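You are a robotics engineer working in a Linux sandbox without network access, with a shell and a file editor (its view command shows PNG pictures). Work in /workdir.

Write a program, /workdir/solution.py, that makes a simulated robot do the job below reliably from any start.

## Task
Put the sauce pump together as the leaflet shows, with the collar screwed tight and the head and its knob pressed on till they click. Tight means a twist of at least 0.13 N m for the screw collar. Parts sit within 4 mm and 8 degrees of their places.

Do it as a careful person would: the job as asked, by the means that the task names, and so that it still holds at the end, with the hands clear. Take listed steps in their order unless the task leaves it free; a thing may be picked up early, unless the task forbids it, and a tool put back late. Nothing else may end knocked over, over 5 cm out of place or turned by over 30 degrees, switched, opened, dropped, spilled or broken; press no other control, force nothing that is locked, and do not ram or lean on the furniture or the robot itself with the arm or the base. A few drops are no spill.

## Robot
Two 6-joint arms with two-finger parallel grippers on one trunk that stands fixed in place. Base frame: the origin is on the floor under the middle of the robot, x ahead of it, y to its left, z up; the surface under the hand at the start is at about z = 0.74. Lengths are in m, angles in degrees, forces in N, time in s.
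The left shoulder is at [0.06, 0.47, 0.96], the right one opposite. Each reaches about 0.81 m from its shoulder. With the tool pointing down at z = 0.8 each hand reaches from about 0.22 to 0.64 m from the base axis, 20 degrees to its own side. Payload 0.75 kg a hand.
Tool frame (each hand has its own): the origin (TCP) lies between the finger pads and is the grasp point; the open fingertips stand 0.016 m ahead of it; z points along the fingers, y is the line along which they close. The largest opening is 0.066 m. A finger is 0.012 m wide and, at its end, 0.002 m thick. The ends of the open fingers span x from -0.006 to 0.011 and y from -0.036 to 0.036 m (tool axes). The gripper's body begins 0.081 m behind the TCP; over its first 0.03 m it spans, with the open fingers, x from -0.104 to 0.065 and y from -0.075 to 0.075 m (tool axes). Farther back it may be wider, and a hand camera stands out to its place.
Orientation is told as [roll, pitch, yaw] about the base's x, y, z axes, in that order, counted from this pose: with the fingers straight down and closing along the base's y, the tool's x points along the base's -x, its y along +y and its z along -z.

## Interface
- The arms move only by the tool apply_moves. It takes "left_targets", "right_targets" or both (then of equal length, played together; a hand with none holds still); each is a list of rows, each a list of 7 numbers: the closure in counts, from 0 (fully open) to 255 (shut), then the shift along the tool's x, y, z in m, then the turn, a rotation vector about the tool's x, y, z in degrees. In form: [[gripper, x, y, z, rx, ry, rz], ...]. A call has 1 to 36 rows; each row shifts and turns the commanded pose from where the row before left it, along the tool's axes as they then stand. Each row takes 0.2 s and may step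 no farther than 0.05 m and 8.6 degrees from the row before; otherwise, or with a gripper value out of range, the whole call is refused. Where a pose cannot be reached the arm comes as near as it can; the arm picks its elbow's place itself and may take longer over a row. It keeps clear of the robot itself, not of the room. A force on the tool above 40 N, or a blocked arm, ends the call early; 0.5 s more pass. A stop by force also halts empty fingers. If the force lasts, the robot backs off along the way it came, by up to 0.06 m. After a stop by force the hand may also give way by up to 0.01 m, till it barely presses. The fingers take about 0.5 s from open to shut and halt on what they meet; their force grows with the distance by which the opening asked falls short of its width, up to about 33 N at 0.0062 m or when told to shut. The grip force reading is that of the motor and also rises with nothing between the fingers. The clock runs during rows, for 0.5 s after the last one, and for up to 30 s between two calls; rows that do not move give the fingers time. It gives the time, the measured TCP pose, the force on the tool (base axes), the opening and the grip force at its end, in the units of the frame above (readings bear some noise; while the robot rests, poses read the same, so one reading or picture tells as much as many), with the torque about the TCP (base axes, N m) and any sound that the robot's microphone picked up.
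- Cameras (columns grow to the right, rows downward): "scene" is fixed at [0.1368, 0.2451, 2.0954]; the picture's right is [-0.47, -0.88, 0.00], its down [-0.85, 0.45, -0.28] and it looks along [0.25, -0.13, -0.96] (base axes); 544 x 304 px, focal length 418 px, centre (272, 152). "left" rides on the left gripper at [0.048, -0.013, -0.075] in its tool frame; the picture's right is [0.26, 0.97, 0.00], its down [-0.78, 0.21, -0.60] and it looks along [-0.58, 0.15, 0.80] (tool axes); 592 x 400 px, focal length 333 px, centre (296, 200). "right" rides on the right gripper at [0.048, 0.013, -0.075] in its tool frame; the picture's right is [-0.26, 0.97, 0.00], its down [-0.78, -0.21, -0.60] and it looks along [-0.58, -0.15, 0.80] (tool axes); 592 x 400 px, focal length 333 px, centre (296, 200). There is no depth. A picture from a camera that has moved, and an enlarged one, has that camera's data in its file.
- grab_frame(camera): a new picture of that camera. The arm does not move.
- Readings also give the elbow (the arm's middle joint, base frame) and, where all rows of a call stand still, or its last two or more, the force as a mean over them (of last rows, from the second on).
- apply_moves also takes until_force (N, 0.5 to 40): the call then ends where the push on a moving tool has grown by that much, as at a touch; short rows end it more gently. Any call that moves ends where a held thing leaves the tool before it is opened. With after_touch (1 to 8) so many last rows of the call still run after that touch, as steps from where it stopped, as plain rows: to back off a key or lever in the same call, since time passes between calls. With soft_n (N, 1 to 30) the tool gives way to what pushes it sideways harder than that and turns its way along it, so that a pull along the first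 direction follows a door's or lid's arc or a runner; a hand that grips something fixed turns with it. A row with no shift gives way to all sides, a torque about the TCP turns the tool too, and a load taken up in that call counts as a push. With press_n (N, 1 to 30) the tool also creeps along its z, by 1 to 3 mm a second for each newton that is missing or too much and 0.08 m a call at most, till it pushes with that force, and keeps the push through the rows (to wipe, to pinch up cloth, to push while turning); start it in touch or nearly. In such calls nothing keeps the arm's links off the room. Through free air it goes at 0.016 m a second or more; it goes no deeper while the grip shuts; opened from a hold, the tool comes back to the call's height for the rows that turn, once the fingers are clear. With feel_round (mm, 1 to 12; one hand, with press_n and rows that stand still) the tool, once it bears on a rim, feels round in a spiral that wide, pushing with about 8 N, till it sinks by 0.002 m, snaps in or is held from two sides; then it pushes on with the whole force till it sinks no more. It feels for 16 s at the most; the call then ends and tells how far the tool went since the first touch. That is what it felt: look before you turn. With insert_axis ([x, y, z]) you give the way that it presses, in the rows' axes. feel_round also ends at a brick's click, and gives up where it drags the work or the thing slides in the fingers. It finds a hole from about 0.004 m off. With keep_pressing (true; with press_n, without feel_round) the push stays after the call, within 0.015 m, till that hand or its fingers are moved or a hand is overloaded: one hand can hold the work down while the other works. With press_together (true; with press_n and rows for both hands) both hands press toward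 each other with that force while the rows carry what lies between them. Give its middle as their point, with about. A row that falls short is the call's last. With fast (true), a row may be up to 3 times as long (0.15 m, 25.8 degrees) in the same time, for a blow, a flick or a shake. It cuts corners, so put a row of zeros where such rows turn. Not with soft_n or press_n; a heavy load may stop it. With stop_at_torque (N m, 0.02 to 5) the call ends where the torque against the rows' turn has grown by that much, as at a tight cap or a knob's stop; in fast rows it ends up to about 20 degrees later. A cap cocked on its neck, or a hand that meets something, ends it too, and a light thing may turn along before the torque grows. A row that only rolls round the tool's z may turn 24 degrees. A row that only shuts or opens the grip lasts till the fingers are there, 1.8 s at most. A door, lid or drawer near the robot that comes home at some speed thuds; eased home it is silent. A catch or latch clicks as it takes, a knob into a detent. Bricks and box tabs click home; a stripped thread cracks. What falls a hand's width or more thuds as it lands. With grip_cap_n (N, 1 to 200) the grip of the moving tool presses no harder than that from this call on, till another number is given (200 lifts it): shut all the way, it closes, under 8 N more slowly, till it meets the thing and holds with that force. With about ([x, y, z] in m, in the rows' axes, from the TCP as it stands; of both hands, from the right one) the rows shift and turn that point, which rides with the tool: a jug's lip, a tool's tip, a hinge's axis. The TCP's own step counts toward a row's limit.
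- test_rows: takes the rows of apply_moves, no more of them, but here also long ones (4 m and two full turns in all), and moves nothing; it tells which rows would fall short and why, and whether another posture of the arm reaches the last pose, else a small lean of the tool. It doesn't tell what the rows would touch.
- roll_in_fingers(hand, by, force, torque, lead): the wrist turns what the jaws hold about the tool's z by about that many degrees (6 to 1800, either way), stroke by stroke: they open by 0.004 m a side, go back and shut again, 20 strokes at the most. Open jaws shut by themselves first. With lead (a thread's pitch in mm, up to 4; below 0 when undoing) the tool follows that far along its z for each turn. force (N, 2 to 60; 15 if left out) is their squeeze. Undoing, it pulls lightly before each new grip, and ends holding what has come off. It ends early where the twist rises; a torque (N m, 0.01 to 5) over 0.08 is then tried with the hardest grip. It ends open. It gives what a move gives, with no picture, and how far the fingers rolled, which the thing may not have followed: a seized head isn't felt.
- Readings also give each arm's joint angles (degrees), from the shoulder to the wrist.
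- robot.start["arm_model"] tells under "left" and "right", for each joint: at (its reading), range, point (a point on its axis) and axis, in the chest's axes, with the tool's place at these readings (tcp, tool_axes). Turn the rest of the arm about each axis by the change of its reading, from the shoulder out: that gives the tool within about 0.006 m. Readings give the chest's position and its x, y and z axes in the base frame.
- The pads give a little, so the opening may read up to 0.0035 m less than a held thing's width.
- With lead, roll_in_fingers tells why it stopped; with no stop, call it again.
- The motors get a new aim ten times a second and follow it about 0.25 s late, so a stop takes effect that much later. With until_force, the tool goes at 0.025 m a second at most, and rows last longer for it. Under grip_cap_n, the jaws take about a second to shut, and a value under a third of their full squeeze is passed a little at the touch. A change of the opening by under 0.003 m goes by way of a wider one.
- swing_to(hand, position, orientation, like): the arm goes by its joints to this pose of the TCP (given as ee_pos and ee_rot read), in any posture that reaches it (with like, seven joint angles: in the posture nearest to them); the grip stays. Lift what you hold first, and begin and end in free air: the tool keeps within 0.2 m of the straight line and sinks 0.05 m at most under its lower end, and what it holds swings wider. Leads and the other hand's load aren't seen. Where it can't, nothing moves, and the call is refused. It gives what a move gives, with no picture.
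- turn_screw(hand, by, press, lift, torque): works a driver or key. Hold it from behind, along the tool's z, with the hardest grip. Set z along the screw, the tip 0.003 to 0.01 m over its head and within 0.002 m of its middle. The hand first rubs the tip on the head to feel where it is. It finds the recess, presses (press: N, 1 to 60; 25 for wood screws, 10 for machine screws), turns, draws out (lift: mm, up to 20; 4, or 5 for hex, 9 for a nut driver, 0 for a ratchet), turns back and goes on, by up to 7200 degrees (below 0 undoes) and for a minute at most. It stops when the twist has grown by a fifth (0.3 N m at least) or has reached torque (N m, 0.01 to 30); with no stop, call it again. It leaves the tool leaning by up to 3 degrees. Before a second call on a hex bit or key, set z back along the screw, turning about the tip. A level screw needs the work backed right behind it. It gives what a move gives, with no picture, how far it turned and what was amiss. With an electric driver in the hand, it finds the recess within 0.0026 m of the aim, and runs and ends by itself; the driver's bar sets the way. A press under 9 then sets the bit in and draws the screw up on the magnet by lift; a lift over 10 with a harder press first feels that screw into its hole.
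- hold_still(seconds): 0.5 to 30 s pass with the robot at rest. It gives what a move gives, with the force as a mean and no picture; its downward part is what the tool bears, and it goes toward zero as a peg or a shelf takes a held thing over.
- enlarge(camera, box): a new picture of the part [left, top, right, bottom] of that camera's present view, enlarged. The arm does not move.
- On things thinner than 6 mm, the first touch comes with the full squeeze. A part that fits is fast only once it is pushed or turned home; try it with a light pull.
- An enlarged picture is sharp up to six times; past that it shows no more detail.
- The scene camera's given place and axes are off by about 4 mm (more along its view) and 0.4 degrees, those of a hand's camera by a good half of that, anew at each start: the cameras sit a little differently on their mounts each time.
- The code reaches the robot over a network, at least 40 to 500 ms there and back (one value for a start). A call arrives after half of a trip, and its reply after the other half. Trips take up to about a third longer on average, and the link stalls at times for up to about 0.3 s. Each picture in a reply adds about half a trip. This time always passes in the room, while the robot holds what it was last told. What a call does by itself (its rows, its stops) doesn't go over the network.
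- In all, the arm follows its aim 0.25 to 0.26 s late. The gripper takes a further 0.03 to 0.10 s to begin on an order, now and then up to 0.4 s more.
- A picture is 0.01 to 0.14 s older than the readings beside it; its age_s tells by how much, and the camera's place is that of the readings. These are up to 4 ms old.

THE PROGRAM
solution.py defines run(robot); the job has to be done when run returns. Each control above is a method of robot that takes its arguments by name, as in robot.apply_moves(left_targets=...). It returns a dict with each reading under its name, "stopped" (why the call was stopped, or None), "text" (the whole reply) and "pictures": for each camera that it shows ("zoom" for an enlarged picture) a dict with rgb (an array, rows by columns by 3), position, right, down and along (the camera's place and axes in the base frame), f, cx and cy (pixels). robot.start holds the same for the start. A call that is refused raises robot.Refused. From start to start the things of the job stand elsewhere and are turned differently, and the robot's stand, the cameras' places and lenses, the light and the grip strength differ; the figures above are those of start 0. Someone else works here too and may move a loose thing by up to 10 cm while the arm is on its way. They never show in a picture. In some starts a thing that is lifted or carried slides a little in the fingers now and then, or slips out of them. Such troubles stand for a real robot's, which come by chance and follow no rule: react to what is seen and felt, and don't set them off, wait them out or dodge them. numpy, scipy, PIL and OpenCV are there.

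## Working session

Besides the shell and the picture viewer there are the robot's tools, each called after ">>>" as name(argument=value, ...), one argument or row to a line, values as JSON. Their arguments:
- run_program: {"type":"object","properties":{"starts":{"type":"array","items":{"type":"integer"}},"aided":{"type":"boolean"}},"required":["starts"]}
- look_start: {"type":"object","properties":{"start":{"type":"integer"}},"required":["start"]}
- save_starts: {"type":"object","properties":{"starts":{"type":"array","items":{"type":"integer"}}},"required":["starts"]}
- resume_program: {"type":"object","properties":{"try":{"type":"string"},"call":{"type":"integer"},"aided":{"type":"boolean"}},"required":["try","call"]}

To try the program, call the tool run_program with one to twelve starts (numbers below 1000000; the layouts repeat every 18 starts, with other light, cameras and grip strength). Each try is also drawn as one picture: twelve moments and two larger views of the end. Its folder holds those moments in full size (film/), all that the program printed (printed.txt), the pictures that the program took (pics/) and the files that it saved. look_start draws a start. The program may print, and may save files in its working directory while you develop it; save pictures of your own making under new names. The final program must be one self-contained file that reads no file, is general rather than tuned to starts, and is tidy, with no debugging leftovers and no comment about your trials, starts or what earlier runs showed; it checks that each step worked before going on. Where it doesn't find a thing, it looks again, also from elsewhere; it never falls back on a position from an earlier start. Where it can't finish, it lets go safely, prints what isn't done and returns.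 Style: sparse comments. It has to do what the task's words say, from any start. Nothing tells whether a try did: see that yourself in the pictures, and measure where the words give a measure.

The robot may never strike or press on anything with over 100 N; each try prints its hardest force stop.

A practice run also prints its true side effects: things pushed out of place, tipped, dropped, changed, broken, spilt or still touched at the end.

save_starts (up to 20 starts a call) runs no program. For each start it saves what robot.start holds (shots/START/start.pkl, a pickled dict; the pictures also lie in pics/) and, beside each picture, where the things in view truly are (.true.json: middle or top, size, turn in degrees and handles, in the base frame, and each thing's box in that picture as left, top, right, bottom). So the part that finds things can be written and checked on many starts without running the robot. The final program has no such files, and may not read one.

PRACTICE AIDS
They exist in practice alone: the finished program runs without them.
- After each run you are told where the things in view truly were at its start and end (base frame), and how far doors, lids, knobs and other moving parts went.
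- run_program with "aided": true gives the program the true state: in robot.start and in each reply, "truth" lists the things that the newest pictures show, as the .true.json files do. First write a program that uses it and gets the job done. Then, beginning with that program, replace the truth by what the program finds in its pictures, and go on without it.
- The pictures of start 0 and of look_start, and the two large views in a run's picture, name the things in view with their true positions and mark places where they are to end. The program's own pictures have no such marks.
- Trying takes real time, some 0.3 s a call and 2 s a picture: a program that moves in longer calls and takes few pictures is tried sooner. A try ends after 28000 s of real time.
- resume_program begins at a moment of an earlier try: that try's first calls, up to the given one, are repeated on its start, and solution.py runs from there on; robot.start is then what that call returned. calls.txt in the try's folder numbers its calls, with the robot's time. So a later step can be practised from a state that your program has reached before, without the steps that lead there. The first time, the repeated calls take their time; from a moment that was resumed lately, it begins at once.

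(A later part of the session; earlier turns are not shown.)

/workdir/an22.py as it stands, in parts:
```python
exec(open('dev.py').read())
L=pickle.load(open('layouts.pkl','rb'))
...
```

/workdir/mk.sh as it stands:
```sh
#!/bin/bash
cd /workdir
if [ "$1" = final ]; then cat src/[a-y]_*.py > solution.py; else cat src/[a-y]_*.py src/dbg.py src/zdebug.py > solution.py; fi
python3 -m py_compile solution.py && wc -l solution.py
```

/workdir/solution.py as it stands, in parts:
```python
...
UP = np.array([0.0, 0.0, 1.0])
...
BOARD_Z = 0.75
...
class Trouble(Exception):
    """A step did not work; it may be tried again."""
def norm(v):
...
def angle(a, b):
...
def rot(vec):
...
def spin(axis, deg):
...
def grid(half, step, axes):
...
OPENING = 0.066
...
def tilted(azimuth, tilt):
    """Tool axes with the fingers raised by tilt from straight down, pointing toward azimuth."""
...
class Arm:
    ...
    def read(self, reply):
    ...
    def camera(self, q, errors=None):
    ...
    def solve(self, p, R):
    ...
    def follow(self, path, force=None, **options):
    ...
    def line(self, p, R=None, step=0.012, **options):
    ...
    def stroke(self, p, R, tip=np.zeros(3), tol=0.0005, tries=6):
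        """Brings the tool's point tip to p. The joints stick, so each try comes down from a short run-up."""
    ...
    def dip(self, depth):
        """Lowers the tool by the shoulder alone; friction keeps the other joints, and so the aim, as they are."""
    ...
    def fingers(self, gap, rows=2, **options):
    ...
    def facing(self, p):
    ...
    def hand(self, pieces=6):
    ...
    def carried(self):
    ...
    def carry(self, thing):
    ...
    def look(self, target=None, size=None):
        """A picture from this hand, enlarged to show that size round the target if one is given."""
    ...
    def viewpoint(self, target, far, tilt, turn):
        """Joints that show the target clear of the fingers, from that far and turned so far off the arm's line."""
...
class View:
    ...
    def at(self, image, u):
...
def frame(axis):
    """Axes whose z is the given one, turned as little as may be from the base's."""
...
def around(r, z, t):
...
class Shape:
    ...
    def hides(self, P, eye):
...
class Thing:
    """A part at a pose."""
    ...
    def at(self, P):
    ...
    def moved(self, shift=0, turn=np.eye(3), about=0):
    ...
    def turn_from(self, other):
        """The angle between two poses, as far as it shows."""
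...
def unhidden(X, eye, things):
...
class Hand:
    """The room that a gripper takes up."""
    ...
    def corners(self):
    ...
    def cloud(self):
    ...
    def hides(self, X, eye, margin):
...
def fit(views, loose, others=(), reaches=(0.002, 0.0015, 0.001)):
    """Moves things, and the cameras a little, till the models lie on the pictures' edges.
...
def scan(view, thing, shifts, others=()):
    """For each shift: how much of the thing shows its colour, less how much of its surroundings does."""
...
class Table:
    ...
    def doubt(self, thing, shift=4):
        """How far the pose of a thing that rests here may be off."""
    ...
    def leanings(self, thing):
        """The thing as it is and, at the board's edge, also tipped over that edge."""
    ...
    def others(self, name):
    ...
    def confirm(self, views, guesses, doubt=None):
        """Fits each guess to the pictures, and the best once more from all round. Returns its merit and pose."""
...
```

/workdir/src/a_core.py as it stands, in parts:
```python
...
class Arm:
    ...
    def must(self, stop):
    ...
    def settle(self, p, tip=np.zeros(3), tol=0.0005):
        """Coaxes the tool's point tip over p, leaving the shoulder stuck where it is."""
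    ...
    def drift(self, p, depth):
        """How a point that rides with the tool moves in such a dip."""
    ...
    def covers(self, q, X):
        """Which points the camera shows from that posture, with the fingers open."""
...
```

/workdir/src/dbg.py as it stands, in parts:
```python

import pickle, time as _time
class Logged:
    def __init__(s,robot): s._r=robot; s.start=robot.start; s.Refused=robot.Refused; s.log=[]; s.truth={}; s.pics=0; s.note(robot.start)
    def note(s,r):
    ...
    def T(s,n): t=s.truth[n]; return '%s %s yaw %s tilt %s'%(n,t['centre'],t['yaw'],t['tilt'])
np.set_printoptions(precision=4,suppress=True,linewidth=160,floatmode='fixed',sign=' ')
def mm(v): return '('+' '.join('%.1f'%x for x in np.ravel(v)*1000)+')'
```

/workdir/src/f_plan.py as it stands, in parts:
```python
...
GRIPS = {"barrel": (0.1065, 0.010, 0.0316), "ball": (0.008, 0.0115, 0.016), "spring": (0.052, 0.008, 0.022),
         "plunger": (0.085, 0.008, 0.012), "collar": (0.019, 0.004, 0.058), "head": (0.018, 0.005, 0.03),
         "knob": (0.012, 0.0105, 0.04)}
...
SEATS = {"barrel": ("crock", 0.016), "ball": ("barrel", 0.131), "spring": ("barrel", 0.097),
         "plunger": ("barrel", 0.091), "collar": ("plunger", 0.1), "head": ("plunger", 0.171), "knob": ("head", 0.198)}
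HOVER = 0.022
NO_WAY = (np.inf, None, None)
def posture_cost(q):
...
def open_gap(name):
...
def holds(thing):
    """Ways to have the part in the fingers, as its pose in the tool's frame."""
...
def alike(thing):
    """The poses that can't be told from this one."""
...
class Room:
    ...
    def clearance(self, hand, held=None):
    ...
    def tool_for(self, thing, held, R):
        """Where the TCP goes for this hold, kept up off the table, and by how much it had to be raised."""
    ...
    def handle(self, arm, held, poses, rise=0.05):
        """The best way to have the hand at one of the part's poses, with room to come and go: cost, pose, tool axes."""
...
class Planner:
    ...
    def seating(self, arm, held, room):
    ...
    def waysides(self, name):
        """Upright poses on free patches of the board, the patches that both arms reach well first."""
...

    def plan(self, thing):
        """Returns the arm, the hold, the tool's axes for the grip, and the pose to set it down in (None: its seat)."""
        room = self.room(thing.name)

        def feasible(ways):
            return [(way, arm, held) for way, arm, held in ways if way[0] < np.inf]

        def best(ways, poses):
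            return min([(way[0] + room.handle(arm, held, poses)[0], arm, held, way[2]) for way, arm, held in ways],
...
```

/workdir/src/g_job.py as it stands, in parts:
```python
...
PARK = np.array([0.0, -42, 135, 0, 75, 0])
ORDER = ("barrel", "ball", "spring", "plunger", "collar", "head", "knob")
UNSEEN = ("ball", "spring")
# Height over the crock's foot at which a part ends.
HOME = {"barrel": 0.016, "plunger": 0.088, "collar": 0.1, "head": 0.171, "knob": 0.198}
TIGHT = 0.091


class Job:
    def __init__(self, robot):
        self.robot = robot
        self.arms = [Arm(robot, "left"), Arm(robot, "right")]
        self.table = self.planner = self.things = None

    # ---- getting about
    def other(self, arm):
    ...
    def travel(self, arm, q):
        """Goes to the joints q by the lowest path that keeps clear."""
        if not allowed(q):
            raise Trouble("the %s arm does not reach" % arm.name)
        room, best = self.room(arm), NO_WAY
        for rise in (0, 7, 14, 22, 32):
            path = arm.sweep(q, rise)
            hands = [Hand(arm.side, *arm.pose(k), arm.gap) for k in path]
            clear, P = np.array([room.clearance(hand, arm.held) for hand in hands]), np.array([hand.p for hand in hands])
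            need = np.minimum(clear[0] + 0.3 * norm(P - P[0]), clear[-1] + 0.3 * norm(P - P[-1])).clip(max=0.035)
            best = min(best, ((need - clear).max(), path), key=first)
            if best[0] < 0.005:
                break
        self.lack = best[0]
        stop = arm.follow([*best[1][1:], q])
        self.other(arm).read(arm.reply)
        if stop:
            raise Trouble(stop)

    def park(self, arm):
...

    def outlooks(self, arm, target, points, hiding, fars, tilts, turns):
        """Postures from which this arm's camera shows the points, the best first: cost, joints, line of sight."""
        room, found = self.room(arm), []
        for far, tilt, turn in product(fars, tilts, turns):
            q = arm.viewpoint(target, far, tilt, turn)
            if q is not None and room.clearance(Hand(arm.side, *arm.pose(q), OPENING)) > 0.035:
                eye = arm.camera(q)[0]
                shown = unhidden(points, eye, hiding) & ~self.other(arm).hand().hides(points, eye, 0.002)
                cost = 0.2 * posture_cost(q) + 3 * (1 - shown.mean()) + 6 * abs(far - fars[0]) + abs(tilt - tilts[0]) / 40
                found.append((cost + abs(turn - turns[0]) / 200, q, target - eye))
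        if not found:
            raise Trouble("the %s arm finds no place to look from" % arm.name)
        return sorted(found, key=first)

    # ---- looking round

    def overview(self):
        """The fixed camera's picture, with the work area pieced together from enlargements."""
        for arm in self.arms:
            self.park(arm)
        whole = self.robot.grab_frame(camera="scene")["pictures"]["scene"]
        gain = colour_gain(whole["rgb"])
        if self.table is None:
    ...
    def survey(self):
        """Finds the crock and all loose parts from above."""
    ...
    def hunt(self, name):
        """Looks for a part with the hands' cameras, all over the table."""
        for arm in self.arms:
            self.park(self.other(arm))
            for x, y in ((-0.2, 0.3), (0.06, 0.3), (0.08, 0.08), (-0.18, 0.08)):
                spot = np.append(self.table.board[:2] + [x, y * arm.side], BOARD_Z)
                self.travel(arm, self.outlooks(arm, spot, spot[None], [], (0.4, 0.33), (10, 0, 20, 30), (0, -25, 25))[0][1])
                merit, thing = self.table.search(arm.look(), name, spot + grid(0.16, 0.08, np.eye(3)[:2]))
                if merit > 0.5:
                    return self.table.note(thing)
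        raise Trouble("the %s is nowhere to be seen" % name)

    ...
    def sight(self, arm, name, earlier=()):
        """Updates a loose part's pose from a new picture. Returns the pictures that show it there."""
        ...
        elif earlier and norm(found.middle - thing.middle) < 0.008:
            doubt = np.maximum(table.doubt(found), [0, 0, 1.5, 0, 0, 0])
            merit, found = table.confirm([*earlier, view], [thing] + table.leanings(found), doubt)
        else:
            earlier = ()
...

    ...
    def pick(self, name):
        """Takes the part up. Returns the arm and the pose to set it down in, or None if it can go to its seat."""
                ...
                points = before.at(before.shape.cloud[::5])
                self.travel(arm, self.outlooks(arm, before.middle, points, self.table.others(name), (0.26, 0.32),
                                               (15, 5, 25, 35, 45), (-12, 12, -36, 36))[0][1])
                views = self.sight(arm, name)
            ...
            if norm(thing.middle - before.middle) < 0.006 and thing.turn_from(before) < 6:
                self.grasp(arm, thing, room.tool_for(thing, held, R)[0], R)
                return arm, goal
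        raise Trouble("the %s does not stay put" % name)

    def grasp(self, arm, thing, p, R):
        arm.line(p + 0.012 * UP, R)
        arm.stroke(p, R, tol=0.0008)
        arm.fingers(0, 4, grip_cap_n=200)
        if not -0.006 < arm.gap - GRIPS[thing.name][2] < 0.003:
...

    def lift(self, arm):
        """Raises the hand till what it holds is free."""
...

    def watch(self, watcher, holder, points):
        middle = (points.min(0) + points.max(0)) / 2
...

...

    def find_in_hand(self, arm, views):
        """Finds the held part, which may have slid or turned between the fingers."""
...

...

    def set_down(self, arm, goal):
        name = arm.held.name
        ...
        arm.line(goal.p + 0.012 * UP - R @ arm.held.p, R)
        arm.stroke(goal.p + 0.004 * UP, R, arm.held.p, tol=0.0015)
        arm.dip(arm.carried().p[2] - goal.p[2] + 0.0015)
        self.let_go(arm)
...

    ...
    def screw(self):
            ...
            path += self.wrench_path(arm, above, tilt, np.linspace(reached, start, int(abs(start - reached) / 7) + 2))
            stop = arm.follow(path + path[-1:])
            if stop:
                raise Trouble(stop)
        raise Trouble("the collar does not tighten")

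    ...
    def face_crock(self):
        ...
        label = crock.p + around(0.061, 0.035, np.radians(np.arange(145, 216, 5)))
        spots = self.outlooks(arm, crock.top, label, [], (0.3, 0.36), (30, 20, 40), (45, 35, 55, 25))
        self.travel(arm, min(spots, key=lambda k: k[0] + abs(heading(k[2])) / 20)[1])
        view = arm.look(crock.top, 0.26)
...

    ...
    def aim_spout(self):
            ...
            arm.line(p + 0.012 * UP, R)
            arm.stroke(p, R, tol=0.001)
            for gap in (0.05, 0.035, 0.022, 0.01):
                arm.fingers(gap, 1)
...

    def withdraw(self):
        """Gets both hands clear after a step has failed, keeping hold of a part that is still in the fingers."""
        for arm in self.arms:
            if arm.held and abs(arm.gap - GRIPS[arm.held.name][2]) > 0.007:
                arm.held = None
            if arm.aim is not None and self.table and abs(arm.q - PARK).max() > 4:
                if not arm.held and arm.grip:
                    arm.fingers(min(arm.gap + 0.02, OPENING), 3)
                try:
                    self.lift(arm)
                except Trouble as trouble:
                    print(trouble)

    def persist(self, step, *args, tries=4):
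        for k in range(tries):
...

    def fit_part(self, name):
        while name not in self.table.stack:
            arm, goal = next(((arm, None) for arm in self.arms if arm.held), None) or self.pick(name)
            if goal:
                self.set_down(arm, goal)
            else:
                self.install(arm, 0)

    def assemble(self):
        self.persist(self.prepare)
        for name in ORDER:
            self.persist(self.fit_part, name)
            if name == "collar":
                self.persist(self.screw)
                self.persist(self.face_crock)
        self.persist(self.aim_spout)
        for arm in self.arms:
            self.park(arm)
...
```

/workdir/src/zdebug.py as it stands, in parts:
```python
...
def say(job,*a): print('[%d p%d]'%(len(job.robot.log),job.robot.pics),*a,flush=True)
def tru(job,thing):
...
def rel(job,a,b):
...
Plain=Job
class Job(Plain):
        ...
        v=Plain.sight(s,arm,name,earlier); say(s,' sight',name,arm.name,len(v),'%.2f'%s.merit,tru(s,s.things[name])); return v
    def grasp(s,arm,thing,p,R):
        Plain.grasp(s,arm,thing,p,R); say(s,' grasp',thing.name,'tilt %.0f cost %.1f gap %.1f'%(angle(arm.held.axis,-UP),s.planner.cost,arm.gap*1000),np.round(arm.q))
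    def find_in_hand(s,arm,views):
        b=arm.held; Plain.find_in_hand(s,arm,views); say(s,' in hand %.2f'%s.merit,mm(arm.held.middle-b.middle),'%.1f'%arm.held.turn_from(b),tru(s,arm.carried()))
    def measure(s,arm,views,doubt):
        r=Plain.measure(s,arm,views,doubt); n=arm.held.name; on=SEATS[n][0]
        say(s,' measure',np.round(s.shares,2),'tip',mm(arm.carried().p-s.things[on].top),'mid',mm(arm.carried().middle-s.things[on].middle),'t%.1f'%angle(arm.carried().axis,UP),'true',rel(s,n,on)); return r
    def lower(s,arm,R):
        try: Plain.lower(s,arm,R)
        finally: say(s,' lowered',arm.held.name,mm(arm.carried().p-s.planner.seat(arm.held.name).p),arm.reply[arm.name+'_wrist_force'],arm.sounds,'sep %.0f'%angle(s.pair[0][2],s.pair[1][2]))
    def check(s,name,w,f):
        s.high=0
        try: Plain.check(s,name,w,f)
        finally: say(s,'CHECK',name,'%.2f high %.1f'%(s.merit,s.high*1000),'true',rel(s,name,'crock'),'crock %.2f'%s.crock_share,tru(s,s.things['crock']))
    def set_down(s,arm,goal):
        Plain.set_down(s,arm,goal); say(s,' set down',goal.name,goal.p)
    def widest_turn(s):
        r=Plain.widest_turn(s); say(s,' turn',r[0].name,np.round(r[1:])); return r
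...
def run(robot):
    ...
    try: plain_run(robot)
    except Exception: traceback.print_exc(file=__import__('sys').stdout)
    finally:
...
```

```bash
cd /workdir && python3 - <<'E'
s=open('src/g_job.py').read()
def cut(a,b,new):
    global s
    i=s.index(a); j=s.index(b,i); s=s[:i]+new+s[j:]
s=s.replace('''UNSEEN = ("ball", "spring")
# Height over the crock's foot at which a part ends.
HOME = {"barrel": 0.016, "plunger": 0.088, "collar": 0.1, "head": 0.171, "knob": 0.198}
TIGHT = 0.091
''','''INSIDE = ("ball", "spring")
CLICKING = ("head", "knob")
# Height over the crock's foot at which a part comes to rest.
HOME = {"barrel": 0.016, "ball": 0.022, "spring": 0.028, "plunger": 0.088, "collar": 0.1, "head": 0.171, "knob": 0.198}
TIGHT = 0.091
LINE_UP = 0.0055
''')
s=s.replace('''        self.table = self.planner = self.things = None
''','''        self.table = self.planner = self.things = self.offered = None
        self.watcher = self.arms[0]
''')
s=s.replace('''        self.other(arm).read(arm.reply)
        if stop:
            raise Trouble(stop)
''','''        self.other(arm).read(arm.reply)
        arm.must(stop)
''')
cut('    def outlooks','    # ---- looking round','''    def outlooks(self, arm, scene, points, hiding, fars, tilts, turns):
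        """Postures whose picture takes in the scene and shows the points, the best first: cost, joints, line of sight."""
        room, found, target = self.room(arm), [], (scene.min(0) + scene.max(0)) / 2
        for far, tilt, turn in product(fars, tilts, turns):
            q = arm.viewpoint(target, far, tilt, turn, 0.45)
            if q is not None and room.clearance(Hand(arm.side, *arm.pose(q), OPENING)) > 0.035:
                eye = arm.camera(q)[0]
                shown = unhidden(points, eye, hiding) & ~self.other(arm).hand().hides(points, eye, 0.002)
                cost = 0.2 * posture_cost(q) + 6 - 3 * shown.mean() - 3 * arm.covers(q, scene).mean()
                found.append((cost + 6 * abs(far - fars[0]) + abs(tilt - tilts[0]) / 40 + abs(turn - turns[0]) / 200,
                              q, target - eye))
        if not found:
            raise Trouble("the %s arm finds no place to look from" % arm.name)
        return sorted(found, key=first)

''')
s=s.replace('''                spot = np.append(self.table.board[:2] + [x, y * arm.side], BOARD_Z)
                self.travel(arm, self.outlooks(arm, spot, spot[None], [], (0.4, 0.33), (10, 0, 20, 30), (0, -25, 25))[0][1])
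''','''                spot = np.append(self.table.board[:2] + [x, y * arm.side], BOARD_Z)[None]
                self.travel(arm, self.outlooks(arm, spot, spot, [], (0.4, 0.33), (0, -10, 10, 20), (0, -25, 25))[0][1])
''')
s=s.replace('''            doubt = np.maximum(table.doubt(found), [0, 0, 1.5, 0, 0, 0])
            merit, found = table.confirm([*earlier, view], [thing] + table.leanings(found), doubt)
''','''            merit, found = table.confirm([*earlier, view], [thing] + table.leanings(found))
''')
s=s.replace('''self.outlooks(arm, before.middle, points, self.table.others(name), (0.26, 0.32),
                                               (15, 5, 25, 35, 45), (-12, 12, -36, 36))''','''self.outlooks(arm, points, points, self.table.others(name), (0.26, 0.32),
                                               (8, 0, 16, 26, 36), (-12, 12, -36, 36))''')
s=s.replace('''                self.grasp(arm, thing, room.tool_for(thing, held, R)[0], R)
                return arm, goal
''','''                self.planner.failed.append((name, arm, R))
                self.grasp(arm, thing, room.tool_for(thing, held, R)[0], R)
                self.planner.failed.pop()
                return arm, goal
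''')
s=s.replace('''        arm.stroke(p, R, tol=0.0008)
''','''        arm.stroke(p, R)
        arm.settle(p, tol=0.001)
''')
cut('    def watch(self','    def set_down','''    def watch(self, scene):
        middle = (scene.min(0) + scene.max(0)) / 2
        view = self.watcher.look(middle, 2.1 * norm(scene - middle).max())
        view.hands.append(self.other(self.watcher).hand())
        return view

    def watch_posts(self, thing, points):
        """What to take in of the pump and a part over or on it, and the watching hand's postures for that."""
        scene = np.r_[thing.at(thing.shape.corners[::7]), self.things["crock"].top + around(0.04, -0.026, np.arange(6))]
        self.watcher.grip = 0
        return scene, self.outlooks(self.watcher, scene, points, [], (0.25, 0.3, 0.36, 0.42), (28, 20, 12, 36),
                                    (0, -15, 15, -30, 30, -45, 45))

    def find_crock(self, views, others=()):
        crock = self.things["crock"]
        (crock,), (share,) = fit(views, [(crock, crock.top, [2, 2, 0.3, 0.1, 0.1, 0])],
                                 [self.things[n] for n in self.table.stack[1:] if n in self.things] + [*others],
                                 (0.004, 0.002, 0.001))
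        self.crock_share = share
        if share < 0.3:
            raise Trouble("the crock is not where it was")
        self.table.note(crock)

    def find_in_hand(self, arm, views):
        """Finds the held part, which may have slid or turned between the fingers."""
        name = arm.held.name
        thing, pivot = arm.carried(), arm.carried().at(GRIPS[name][0] * UP)
        shifts, guesses = grid(0.014, 0.002, arm.R.T[::2]), []
        for turn in range(-30, 31, 5) if name != "ball" else (0,):
            turned = thing.moved(0, rot(arm.R[:, 1] * np.radians(turn)), pivot)
            score = sum(scan(view, turned, shifts) for view in views) - 3 * norm(shifts) - abs(turn) / 500
            guesses.append((score.max(), turned.moved(shifts[score.argmax()])))
        guesses = [guess for _, guess in sorted(guesses, key=first, reverse=True)[:4]]
        kept, slid = (self.table.confirm(views, poses, [3, 3, 3, 3, 3, 3 * (name == "head")]) for poses in ([thing], guesses))
        merit, found = slid if slid[0] > 1.06 * kept[0] else kept
        self.merit = kept[0], slid[0]
        if merit < 0.25:
            raise Trouble("the %s does not show in the fingers" % name)
        arm.carry(found)

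    def measure(self, arm, views):
        """Fits the held part and what it goes on to the watcher's pictures and one from the hand that holds it."""
        views = views + [arm.look()]
        self.find_in_hand(arm, views)
        held, crock, target = arm.carried(), self.things["crock"], self.things[SEATS[arm.held.name][0]]
        loose = [(held, held.middle, [2, 2, 2, 2, 2, 2 * (held.name == "head")]), (crock, crock.top, [0.5, 0.5, 0.2, 0.1, 0.1, 0])]
        if target is not crock:
            lean = 0.3 if target.name == "barrel" else 1
            loose.append((target, target.top, [1, 1, 0.7, lean, lean, 2 * (target.name == "head")]))
        rest = [self.things[n] for n in self.table.stack[1:] if n in self.things and n != target.name]
        (held, *fixed), self.shares = fit(views, loose, rest)
        arm.carry(held)
        self.things.update({thing.name: thing for thing in fixed})

    def install(self, arm):
        """Lines the held part up over its seat, watched by the other hand, lowers it and lets go."""
        name, self.watcher = arm.held.name, self.other(arm)
        mouth, R = self.things[SEATS[name][0]].top, self.planner.seating(arm, arm.held, self.planner.room(name))[2]
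        self.travel(arm, arm.solve(mouth + (HOVER + 0.02) * UP - R @ arm.held.p, R))
        self.offered = name
        arm.line(mouth + HOVER * UP - R @ arm.held.p, R)
        arm.rest()
        load = arm.carried()
        points = np.r_[load.at(load.shape.cloud[load.shape.cloud[:, 2] < 0.015][::2]), mouth + around(0.012, 0, np.arange(40))]
        scene, posts = self.watch_posts(load, points)
        self.pair = min(product(posts[:50], repeat=2),
                        key=lambda k: 0.8 * k[0][0] + k[1][0] - min(angle(k[0][2], k[1][2]), 50) / 25)
        views = []
        for _, q, _ in self.pair:
            self.travel(self.watcher, q)
            views.append(self.watch(scene))
        self.find_crock(views, [load])
        self.measure(arm, views)
        for _ in range(3):
            R = self.line_up(arm, R)
            if name == "ball" or self.enter(arm):
                self.lower(arm, R)
                return self.let_go(arm)
            arm.line(arm.p + 0.014 * UP)
        raise Trouble("the %s does not go in" % name)

    def line_up(self, arm, R):
        """Brings the part upright to just over the mouth. Returns the tool's axes that hold it so."""
        name = arm.held.name
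        tol = {"ball": 0.002, "collar": 0.0012}.get(name, 0.0005)
        for k in range(6):
            mouth, load = self.things[SEATS[name][0]].top, arm.carried()
            aim = mouth - arm.drift(mouth, LINE_UP)
            if name != "ball":
                R = frame(R @ arm.held.axis).T @ R
            miss = load.p - aim
            level = abs(miss[2]) < 0.003 and (name == "ball" or angle(load.axis, UP) < 2)
            if k == 0:
                arm.line(aim + 0.008 * UP - R @ arm.held.p, R)
            if k == 0 or not level or norm(miss[:2]) > 0.004:
                arm.stroke(aim, R, arm.held.p)
            arm.settle(aim, arm.held.p, tol)
            if k and level and norm(miss[:2]) < tol + 0.001:
                break
            load = arm.carried()
            self.measure(arm, [self.watch(np.r_[load.at(load.shape.corners), mouth + around(0.025, -0.02, np.arange(6))])])
        return R

    def enter(self, arm):
        mouth = self.things[SEATS[arm.held.name][0]].top
        arm.sounds = ""
        arm.dip(arm.carried().p[2] - mouth[2] + 0.007)
        return arm.carried().p[2] < mouth[2] - 0.003

    def lower(self, arm, R):
        """Takes the part down to its seat, with no more force than it needs."""
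        name = arm.held.name
        mouth, seat = self.things[SEATS[name][0]].top, self.planner.seat(name).p
        if name == "ball":
            return
        if name == "collar":
            arm.line(mouth - 0.045 * UP - R @ arm.held.p, R, 0.005)
        elif name != "barrel":
            seat[:2] = mouth[:2]
        if name in CLICKING:
            for force in (0, 2, 4, 7, 10, 14, 18):
                if "snap" not in arm.sounds:
                    seat[2] = np.clip(arm.carried().p[2] - 0.001, seat[2] - 0.004, seat[2])
                    arm.line(seat - R @ arm.held.p, R, 0.005, force=-force * UP)
            if "snap" not in arm.sounds:
                raise Trouble("the %s does not click" % name)
            return
        for force in (0, 2, 4, 7):
            arm.line(seat - 0.001 * UP - R @ arm.held.p, R, 0.005, force=-force * UP)
            left = arm.carried().p[2] - seat[2]
            if left < (0.005 if name in ("spring", "plunger") else 0.0015):
                return
        if left > 0.008:
            raise Trouble("the %s is stuck %.0f mm above its seat" % (name, 1000 * left))

    def let_go(self, arm):
        thing = arm.carried()
        arm.rest()
        arm.fingers(open_gap(thing.name), 3)
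        arm.held, self.things[thing.name] = None, thing
        self.back_off(arm)

    def back_off(self, arm):
        arm.line(arm.p + 0.03 * UP - 0.015 * arm.R[:, 2])
        arm.line(arm.p + 0.02 * UP - 0.05 * arm.R[:, 2], step=0.025)

    def peer(self):
        """A picture straight down the barrel."""
        mouth, best = self.things["barrel"].top, NO_WAY
        rim = mouth + around(0.016, 0, np.arange(6))
        for arm in self.arms:
            room = self.room(arm)
            for turn, tilt, roll in product(range(-45, 46, 15), range(20, 61, 5), range(90, 271, 15)):
                R = tilted(arm.facing(mouth) + turn, tilt) @ spin(2, roll)
                p = mouth + 0.15 * UP - R @ arm.mount_p
                q = arm.solve(p, R)
                cost = posture_cost(q) + (arm is self.watcher)
                if cost < best[0] and arm.covers(q, rim).all() and room.clearance(Hand(arm.side, p, R, OPENING)) > 0.03:
                    best = cost, arm, q
        _, arm, q = best
        if arm is None:
            raise Trouble("no hand can look into the barrel")
        arm.grip = 0
        self.travel(arm, q)
        return arm.look(mouth, 0.05)

    def inspect(self, name):
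        """Looks whether a part that has left the fingers over the pump sits in its place."""
        table, self.offered = self.table, None
        seat = Thing(name, self.things["crock"].p + HOME[name] * UP, spin(2, self.planner.front))
        guesses = [self.things.pop(name)] if name in self.things and norm((self.things[name].p - seat.p)[:2]) < 0.02 else []
        if name in INSIDE:
            view = self.peer()
            (barrel,), _ = fit([view], [(self.things["barrel"], self.things["barrel"].top, [2, 2, 0.3, 0.1, 0.1, 0])])
            thing = seat.moved((barrel.p - seat.p) * [1, 1, 0])
            self.merit = (scan(view, thing, grid(0.002, 0.001, np.eye(3)[:2])).max(), fit([view], [(thing, thing.top, [1, 1, 1, 1, 1, 0])], [barrel])[1][0])
            if name == "spring" or self.merit[0] > 0.3:
                return table.stack.append(name)
            return
        scene, posts = self.watch_posts(seat, seat.at(seat.shape.cloud[::4]))
        self.travel(self.watcher, min(posts, key=lambda k: k[0] + abs(k[1] - self.watcher.q).max() / 100)[1])
        view = self.watch(scene)
        self.find_crock([view], [seat])
        seat.p = self.things["crock"].p + HOME[name] * UP
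        if guesses:
            seat.R = frame(guesses[0].axis).T @ guesses[0].R
        guesses += [seat.moved(k * 0.003 * UP) for k in range(-2, 7)]
        self.merit, thing = table.confirm([view], guesses, [0.7, 0.7, 3, 1, 1, 8 * (name == "head")])
        if self.merit > 0.3:
            self.things[name], self.high = thing, thing.p[2] - seat.p[2]
            if self.high < (0.008 if name == "collar" else 0.003):
                table.stack.append(name)

''')
s=s.replace('''        arm.stroke(goal.p + 0.004 * UP, R, arm.held.p, tol=0.0015)
''','''        arm.stroke(goal.p + 0.004 * UP, R, arm.held.p)
''')
s=s.replace('''            stop = arm.follow(path + path[-1:])
            if stop:
                raise Trouble(stop)
''','''            arm.must(arm.follow(path + path[-1:]))
''')
s=s.replace('''        spots = self.outlooks(arm, crock.top, label, [], (0.3, 0.36), (30, 20, 40), (45, 35, 55, 25))
''','''        scene = np.r_[label, crock.top + around(0.07, 0.1, np.arange(6))]
        spots = self.outlooks(arm, scene, label, [], (0.3, 0.36), (22, 12, 32), (45, 35, 55, 25))
''')
s=s.replace('''            arm.stroke(p, R, tol=0.001)
''','''            arm.stroke(p, R)
            arm.settle(p, tol=0.001)
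''')
cut('    def withdraw','    def persist','''    def withdraw(self):
        """Gets both hands clear after a step has failed, keeping hold of a part that is still in the fingers."""
        for arm in self.arms:
            if arm.held and abs(arm.gap - GRIPS[arm.held.name][2]) > 0.007:
                arm.held = None
            if arm.aim is not None and self.table and abs(arm.q - PARK).max() > 4:
                if not arm.held and arm.grip:
                    arm.fingers(min(arm.gap + 0.02, OPENING), 3)
                if arm.held or self.room(arm).clearance(arm.hand()) < 0.03 or arm.p[2] < 0.8:
                    self.lift(arm)

''')
cut('    def fit_part','    def assemble','''    def fit_part(self, name):
        for _ in range(6):
            holder = next((arm for arm in self.arms if arm.held), None)
            if self.offered and not holder:
                self.inspect(name)
                if name in self.table.stack:
                    return
                if name not in self.things:
                    self.survey()
            arm, goal = (holder, self.planner.onward(holder)) if holder else self.pick(name)
            if goal:
                self.set_down(arm, goal)
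            else:
                self.install(arm)
        raise Trouble("the %s does not stay in its place" % name)

''')
open('src/g_job.py','w').write(s)

s=open('src/f_plan.py').read()
s=s.replace('''    def plan(self, thing):''','''    def wayside(self, arm):
        """The best pose in which to set down what the arm holds."""
        room = self.room(arm.held.name)
        cost, pose = min([(room.handle(arm, arm.held, alike(pose))[0], pose) for pose in self.waysides(arm.held.name)],
                         key=first, default=NO_WAY[:2])
        if cost == np.inf:
            raise Trouble("the %s can't be set down as it is held" % arm.held.name)
        return pose

    def onward(self, arm):
        """Where to set down a part that can't go to its seat as it is held, or None if it can."""
        return None if self.seating(arm, arm.held, self.room(arm.held.name))[0] < np.inf else self.wayside(arm)

    def plan(self, thing):''')
open('src/f_plan.py','w').write(s)

s=open('src/dbg.py').read()
s=s.replace("import pickle, time as _time\n","import pickle, time as _time, builtins\n_out=open('dbg.txt','w')\ndef print(*a,**k): builtins.print(*a,file=_out,flush=True)\n")
open('src/dbg.py','w').write(s)
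s=open('src/zdebug.py').read()
cut('    def find_in_hand','    def set_down','''    def find_in_hand(s,arm,views):
        b=arm.held; Plain.find_in_hand(s,arm,views); say(s,'  in hand',np.round(s.merit,2),mm(arm.held.middle-b.middle),'%.1f'%arm.held.turn_from(b))
    def measure(s,arm,views):
        Plain.measure(s,arm,views); n=arm.held.name; on=SEATS[n][0]
        say(s,' measure',np.round(s.shares,2),'tip',mm(arm.carried().p-s.things[on].top),'mid',mm(arm.carried().middle-s.things[on].middle),'t%.1f'%angle(arm.carried().axis,UP),'true',rel(s,n,on))
    def enter(s,arm):
        top=s.things[SEATS[arm.held.name][0]].top; a=arm.carried().p-top; r=Plain.enter(s,arm); say(s,' enter',r,mm(a),mm(arm.carried().p-top),arm.sounds); return r
    def lower(s,arm,R):
        try: Plain.lower(s,arm,R)
        finally: say(s,' lowered',arm.held.name,mm(arm.carried().p-s.planner.seat(arm.held.name).p),arm.reply[arm.name+'_wrist_force'],arm.sounds,'sep %.0f'%angle(s.pair[0][2],s.pair[1][2]))
    def inspect(s,name):
        s.high=0
        try: Plain.inspect(s,name)
        finally: say(s,'CHECK',name,name in s.table.stack,np.round(s.merit,2),'high %.1f'%(s.high*1000),'true',rel(s,name,'crock'),'crock %.2f'%s.crock_share,tru(s,s.things['crock']))
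''')
s=s.replace("    def grasp(s,arm,thing,p,R):\n        Plain.grasp","    def grasp(s,arm,thing,p,R):\n        Plain.grasp").replace("traceback.print_exc(file=__import__('sys').stdout)","print(traceback.format_exc())")
open('src/zdebug.py','w').write(s)
s=open('src/dbg.py').read()
s=s.replace("floatmode='fixed',sign=' '","")
open('src/dbg.py','w').write(s)
E
./mk.sh && cat > chk.py <<'E'
import ast,builtins,sys
t=ast.parse(open('solution.py').read())
names={n.id for n in ast.walk(t) if isinstance(n,ast.Name) and isinstance(n.ctx,ast.Store)}|{n.name for n in ast.walk(t) if isinstance(n,(ast.FunctionDef,ast.ClassDef))}|{a.arg for n in ast.walk(t) if isinstance(n,ast.arguments) for a in n.args+([n.vararg] if n.vararg else [])+([n.kwarg] if n.kwarg else [])}|{(a.asname or a.name) for n in ast.walk(t) if isinstance(n,(ast.Import,ast.ImportFrom)) for a in n.names}|set(dir(builtins))|{n.name for n in ast.walk(t) if isinstance(n,ast.ExceptHandler)}
print('undefined',{n.id for n in ast.walk(t) if isinstance(n,ast.Name) and n.id not in names})
used={n.id for n in ast.walk(t) if isinstance(n,ast.Name) and isinstance(n.ctx,ast.Load)}|{n.attr for n in ast.walk(t) if isinstance(n,ast.Attribute) and isinstance(n.ctx,ast.Load)}
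print('unused',{n.name for n in ast.walk(t) if isinstance(n,(ast.FunctionDef,ast.ClassDef)) and n.name not in used}|{n.attr for n in ast.walk(t) if isinstance(n,ast.Attribute) and isinstance(n.ctx,ast.Store) and n.attr not in used}|{n.id for n in ast.walk(t) if isinstance(n,ast.Name) and isinstance(n.ctx,ast.Store) and n.id not in used})
E
python3 chk.py; sed -i "s/^exec(open('dev.py').read())/exec(open('dev.py').read())/" an22.py; (OMP_NUM_THREADS=1 python3 an22.py 0 > /tmp/a0 &  OMP_NUM_THREADS=1 python3 an22.py 1 > /tmp/a1; wait); sort -n /tmp/a0 /tmp/a1
```

```text
1888 solution.py
undefined {'tries'}
unused {'__getattr__', '_'}
 0  bar:R42/2.4 bal:L27/1.2 spr:R32/0.1 plu:L27/0.8 col:L32/2.4 hea:R37/2.0 kno:L32/1.2 4s
 1  bar:L20/1.7 bal:L10/0.6 spr:L10/0.1 plu:L20/0.0 col:R10/3.8>(0.42 -0.01 0) col:L27/1.8 hea:R52/5.2 kno:R52/4.3 12s
 2  bar:L90/5.2 bal:L37/2.1 spr:L27/0.1 plu:L27/0.8 col:R32/2.3 hea:R32/2.7 kno:L32/0.5 4s
 3  bar:L37/2.8 bal:L32/1.8 spr:L37/2.1 plu:L37/1.2 col:R42/3.8 hea:R52/17.5>(0.46 -0.07 119) hea:R42/4.8 kno:R47/2.1 12s
 4  bar:L20/1.7 bal:L20/0.6 spr:L10/0.3 plu:L20/0.0 col:L27/1.8 hea:L27/3.4 kno:R52/3.3 6s
 5  bar:L32/3.1 bal:L27/1.8 spr:R32/0.9 plu:L27/0.8 col:L32/2.4 hea:R37/2.7 kno:R37/1.9 6s
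 6  bar:L32/3.0 bal:L27/1.0 spr:R32/0.5 plu:L27/0.8 col:R32/3.4 hea:L27/1.7 kno:R37/1.0 6s
 7  bar:L20/1.7 bal:L10/0.0 spr:L37/4.5 plu:L20/0.0 col:R10/4.2>(0.44 -0.07 0) col:L32/2.2 hea:L20/0.4 kno:L20/1.2 10s
 8  bar:L37/1.9 bal:L27/1.5 spr:L27/0.1 plu:L27/0.8 col:R32/2.6 hea:R10/4.9>(0.42 -0.19 90) hea:R37/2.5 kno:R47/5.8 28s
 9  bar:L90/4.7 bal:L10/0.0 spr:L10/0.1 plu:L10/0.0 col:L37/5.0 hea:L37/2.8 kno:R27/2.6>(0.42 0.05 0) kno:L10/0.0 8s
10  bar:L78/4.6 bal:L32/1.9 spr:R42/1.2 plu:L37/1.2 col:R42/3.4 hea:R10/5.2>(0.46 -0.13 119) hea:R42/2.5 kno:L42/1.6 14s
11  bar:L32/2.1 bal:L27/1.4 spr:L27/1.5 plu:L27/0.8 col:R32/2.6 hea:R37/2.3 kno:R37/1.0 4s
12  bar:L20/1.8 bal:L10/0.8 spr:L20/0.0 plu:L20/0.0 col:R27/4.7>(0.42 -0.01 0) col:L27/1.8 hea:R10/3.2>(0.42 -0.01 180) hea:L20/0.3 knob NONE 22s
13  bar:L32/2.9 bal:L27/1.5 spr:L27/0.4 plu:L27/0.8 col:L32/2.7 hea:R37/2.0 kno:R32/0.9 6s
14  bar:L32/3.4 bal:L27/0.7 spr:L27/1.0 plu:L27/0.8 col:R32/3.6 hea:R37/2.3 kno:L32/1.1 4s
15  bar:R37/1.8 bal:L27/1.2 spr:L27/0.7 plu:L27/0.8 col:R32/2.7 hea:R42/4.3 kno:R37/2.0 5s
16  bar:L32/2.8 bal:L27/1.1 spr:L27/0.9 plu:L27/0.8 col:R32/2.5 hea:R10/4.5>(0.48 -0.17 119) hea:R37/2.1 kno:R37/1.9 18s
17  bar:R42/2.5 bal:R27/0.9 spr:L27/1.0 plu:L27/0.8 col:R32/2.2 hea:R10/5.0>(0.42 -0.19 90) hea:R37/2.5 kno:R37/1.7 24s
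```

>>> run_program(
  starts=[0,1,2,3,6,7],
  aided=true,
)

```text
start 0: the program ran to its end; ended at 860 s after 382 calls; force stops 0; side effects: none; picture: runs/031_start0/film.png
truly, at the start (base frame, m): pump barrel middle [0.628, -0.06, 0.806], turned 132.0 degrees; valve ball middle [0.549, 0.345, 0.758], turned -34.0 degrees; pump spring middle [0.343, 0.125, 0.77], turned -33.0 degrees; pump plunger middle [0.535, 0.25, 0.8], turned -90.0 degrees; screw collar middle [0.525, 0.169, 0.771], turned -20.0 degrees; pump head middle [0.507, -0.213, 0.768], turned -5.0 degrees; push knob middle [0.353, 0.001, 0.75], turned 101.0 degrees; sauce crock middle [0.505, 0.01, 0.804], turned -90.0 degrees; green prep board middle [0.535, 0.01, 0.749], turned -90.0 degrees; brown drumette middle [0.47, -0.438, 0.758], turned -176.0 degrees
truly, at the end (base frame, m): pump plunger middle [0.451, -0.02, 0.888], turned 171.0 degrees; screw collar middle [0.452, -0.02, 0.862], turned -142.0 degrees; pump head middle [0.507, -0.213, 0.768], turned -5.0 degrees; push knob middle [0.353, 0.001, 0.75], turned 101.0 degrees; sauce crock middle [0.452, -0.02, 0.804], turned 163.0 degrees; green prep board middle [0.535, 0.01, 0.749], turned -90.0 degrees; yellow drumette middle [0.47, -0.499, 0.759], turned -2.0 degrees; leaflet middle [0.818, -0.001, 0.873], turned -91.0 degrees; brown drumette middle [0.47, -0.438, 0.758], turned -176.0 degrees; oblong dish middle [0.47, -0.5, 0.746], turned 180.0 degrees; red drumette middle [0.47, -0.562, 0.758], turned 176.0 degrees; dip tub middle [0.51, -0.7, 0.756], turned -90.0 degrees

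start 1: the program ran to its end; ended at 763 s after 383 calls; force stops 0; side effects: pp collar is still touched; picture: runs/031_start1/film.png
truly, at the start (base frame, m): pump barrel middle [0.64, 0.273, 0.806], turned 2.0 degrees; valve ball middle [0.406, 0.333, 0.758], turned 142.0 degrees; pump spring middle [0.478, 0.248, 0.78], turned 99.0 degrees; pump plunger middle [0.535, 0.35, 0.8], turned -90.0 degrees; screw collar middle [0.398, -0.173, 0.771], turned -141.0 degrees; pump head middle [0.541, -0.19, 0.768], turned -19.0 degrees; push knob middle [0.586, -0.058, 0.76], turned -31.0 degrees; sauce crock middle [0.505, 0.11, 0.804], turned -90.0 degrees; green prep board middle [0.535, 0.11, 0.749], turned -90.0 degrees
truly, at the end (base frame, m): pump barrel middle [0.493, 0.143, 0.826], turned -35.0 degrees; pump plunger middle [0.488, 0.141, 0.892], turned -147.0 degrees; screw collar middle [0.489, 0.142, 0.866], turned -179.0 degrees; pump head middle [0.541, -0.19, 0.768], turned -19.0 degrees; push knob middle [0.586, -0.058, 0.76], turned -32.0 degrees; sauce crock middle [0.493, 0.144, 0.808], turned -114.0 degrees; green prep board middle [0.535, 0.11, 0.749], turned -90.0 degrees; leaflet middle [0.815, 0.241, 0.873], turned -88.0 degrees; yellow drumette middle [0.47, -0.399, 0.759], turned -2.0 degrees; red drumette middle [0.47, -0.462, 0.758], turned 176.0 degrees; oblong dish middle [0.47, -0.4, 0.746], turned 180.0 degrees; brown drumette middle [0.47, -0.338, 0.758], turned -176.0 degrees; dip tub middle [0.51, -0.6, 0.756], turned -90.0 degrees

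start 2: the program ran to its end; ended at 765 s after 310 calls; force stops 0; side effects: none; picture: runs/031_start2/film.png
truly, at the start (base frame, m): pump barrel middle [0.305, 0.197, 0.759], turned -87.0 degrees; valve ball middle [0.609, 0.26, 0.758], turned 96.0 degrees; pump spring middle [0.56, 0.13, 0.78], turned -56.0 degrees; pump plunger middle [0.535, 0.25, 0.8], turned -90.0 degrees; screw collar middle [0.336, 0.071, 0.761], turned -162.0 degrees; pump head middle [0.497, -0.333, 0.768], turned -53.0 degrees; push knob middle [0.391, -0.075, 0.76], turned -163.0 degrees; sauce crock middle [0.505, 0.01, 0.804], turned -90.0 degrees; green prep board middle [0.535, 0.01, 0.749], turned -90.0 degrees
truly, at the end (base frame, m): pump barrel middle [0.505, 0.009, 0.822], turned 52.0 degrees; pump plunger middle [0.505, 0.009, 0.888], turned -83.0 degrees; screw collar middle [0.336, 0.071, 0.761], turned -162.0 degrees; pump head middle [0.497, -0.333, 0.768], turned -53.0 degrees; push knob middle [0.391, -0.075, 0.76], turned -163.0 degrees; sauce crock middle [0.505, 0.01, 0.804], turned -90.0 degrees; green prep board middle [0.535, 0.01, 0.749], turned -90.0 degrees; brown drumette middle [0.47, -0.438, 0.758], turned -176.0 degrees

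start 3: the program ran to its end; ended at 557 s after 294 calls; force stops 0; side effects: pp plunger is still touched; picture: runs/031_start3/film.png
truly, at the start (base frame, m): pump barrel middle [0.62, 0.329, 0.806], turned -96.0 degrees; valve ball middle [0.521, 0.215, 0.758], turned -108.0 degrees; pump spring middle [0.387, 0.225, 0.77], turned 2.0 degrees; pump plunger middle [0.585, 0.25, 0.8], turned -90.0 degrees; screw collar middle [0.439, -0.182, 0.771], turned -86.0 degrees; pump head middle [0.693, -0.06, 0.768], turned 148.0 degrees; push knob middle [0.51, -0.242, 0.76], turned -90.0 degrees; sauce crock middle [0.555, 0.01, 0.804], turned -90.0 degrees; green prep board middle [0.585, 0.01, 0.749], turned -90.0 degrees
truly, at the end (base frame, m): pump barrel middle [0.555, 0.009, 0.822], turned -145.0 degrees; pump plunger middle [0.549, 0.005, 0.928], turned -142.0 degrees; screw collar middle [0.439, -0.182, 0.771], turned -86.0 degrees; pump head middle [0.693, -0.06, 0.768], turned 148.0 degrees; push knob middle [0.51, -0.242, 0.76], turned -90.0 degrees; sauce crock middle [0.555, 0.01, 0.804], turned -90.0 degrees; green prep board middle [0.585, 0.01, 0.749], turned -90.0 degrees; leaflet middle [0.865, 0.01, 0.873], turned -90.0 degrees

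start 6: the program ran to its end; ended at 840 s after 308 calls; force stops 0; side effects: none; picture: runs/031_start6/film.png
truly, at the start (base frame, m): pump barrel middle [0.469, 0.342, 0.806], turned -139.0 degrees; valve ball middle [0.48, 0.156, 0.758], turned 95.0 degrees; pump spring middle [0.361, 0.052, 0.77], turned -143.0 degrees; pump plunger middle [0.535, 0.25, 0.8], turned -90.0 degrees; screw collar middle [0.479, -0.313, 0.771], turned 22.0 degrees; pump head middle [0.343, -0.059, 0.761], turned -116.0 degrees; push knob middle [0.556, -0.113, 0.76], turned 78.0 degrees; sauce crock middle [0.505, 0.01, 0.804], turned -90.0 degrees; green prep board middle [0.535, 0.01, 0.749], turned -90.0 degrees; brown drumette middle [0.47, -0.438, 0.758], turned -176.0 degrees
truly, at the end (base frame, m): pump barrel middle [0.504, 0.01, 0.822], turned 160.0 degrees; pump spring middle [0.454, -0.114, 0.78], turned -147.0 degrees; pump plunger middle [0.503, 0.012, 0.838], turned -87.0 degrees; screw collar middle [0.479, -0.313, 0.771], turned 22.0 degrees; pump head middle [0.342, -0.059, 0.761], turned -116.0 degrees; push knob middle [0.556, -0.113, 0.76], turned 78.0 degrees; sauce crock middle [0.505, 0.01, 0.804], turned -90.0 degrees; green prep board middle [0.535, 0.01, 0.749], turned -90.0 degrees; brown drumette middle [0.47, -0.438, 0.758], turned -176.0 degrees

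start 7: the program ran to its end; ended at 761 s after 369 calls; force stops 0; side effects: none; picture: runs/031_start7/film.png
truly, at the start (base frame, m): pump barrel middle [0.61, 0.288, 0.806], turned -136.0 degrees; valve ball middle [0.385, 0.113, 0.758], turned 63.0 degrees; pump spring middle [0.643, 0.087, 0.78], turned -74.0 degrees; pump plunger middle [0.535, 0.35, 0.8], turned -90.0 degrees; screw collar middle [0.43, -0.194, 0.771], turned -177.0 degrees; pump head middle [0.382, -0.002, 0.768], turned -89.0 degrees; push knob middle [0.368, 0.231, 0.758], turned -135.0 degrees; sauce crock middle [0.505, 0.11, 0.804], turned -90.0 degrees; green prep board middle [0.535, 0.11, 0.749], turned -90.0 degrees
truly, at the end (base frame, m): pump barrel middle [0.491, 0.11, 0.822], turned 174.0 degrees; pump plunger middle [0.49, 0.11, 0.888], turned -132.0 degrees; screw collar middle [0.491, 0.11, 0.862], turned 171.0 degrees; pump head middle [0.381, -0.002, 0.768], turned -89.0 degrees; push knob middle [0.367, 0.231, 0.758], turned -135.0 degrees; sauce crock middle [0.491, 0.11, 0.804], turned -107.0 degrees; green prep board middle [0.535, 0.11, 0.749], turned -90.0 degrees; leaflet middle [0.812, 0.156, 0.873], turned -89.0 degrees; yellow drumette middle [0.47, -0.399, 0.759], turned -2.0 degrees; red drumette middle [0.47, -0.462, 0.758], turned 176.0 degrees; oblong dish middle [0.47, -0.4, 0.746], turned 180.0 degrees; brown drumette middle [0.47, -0.338, 0.758], turned -176.0 degrees; dip tub middle [0.51, -0.6, 0.756], turned -90.0 degrees
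```

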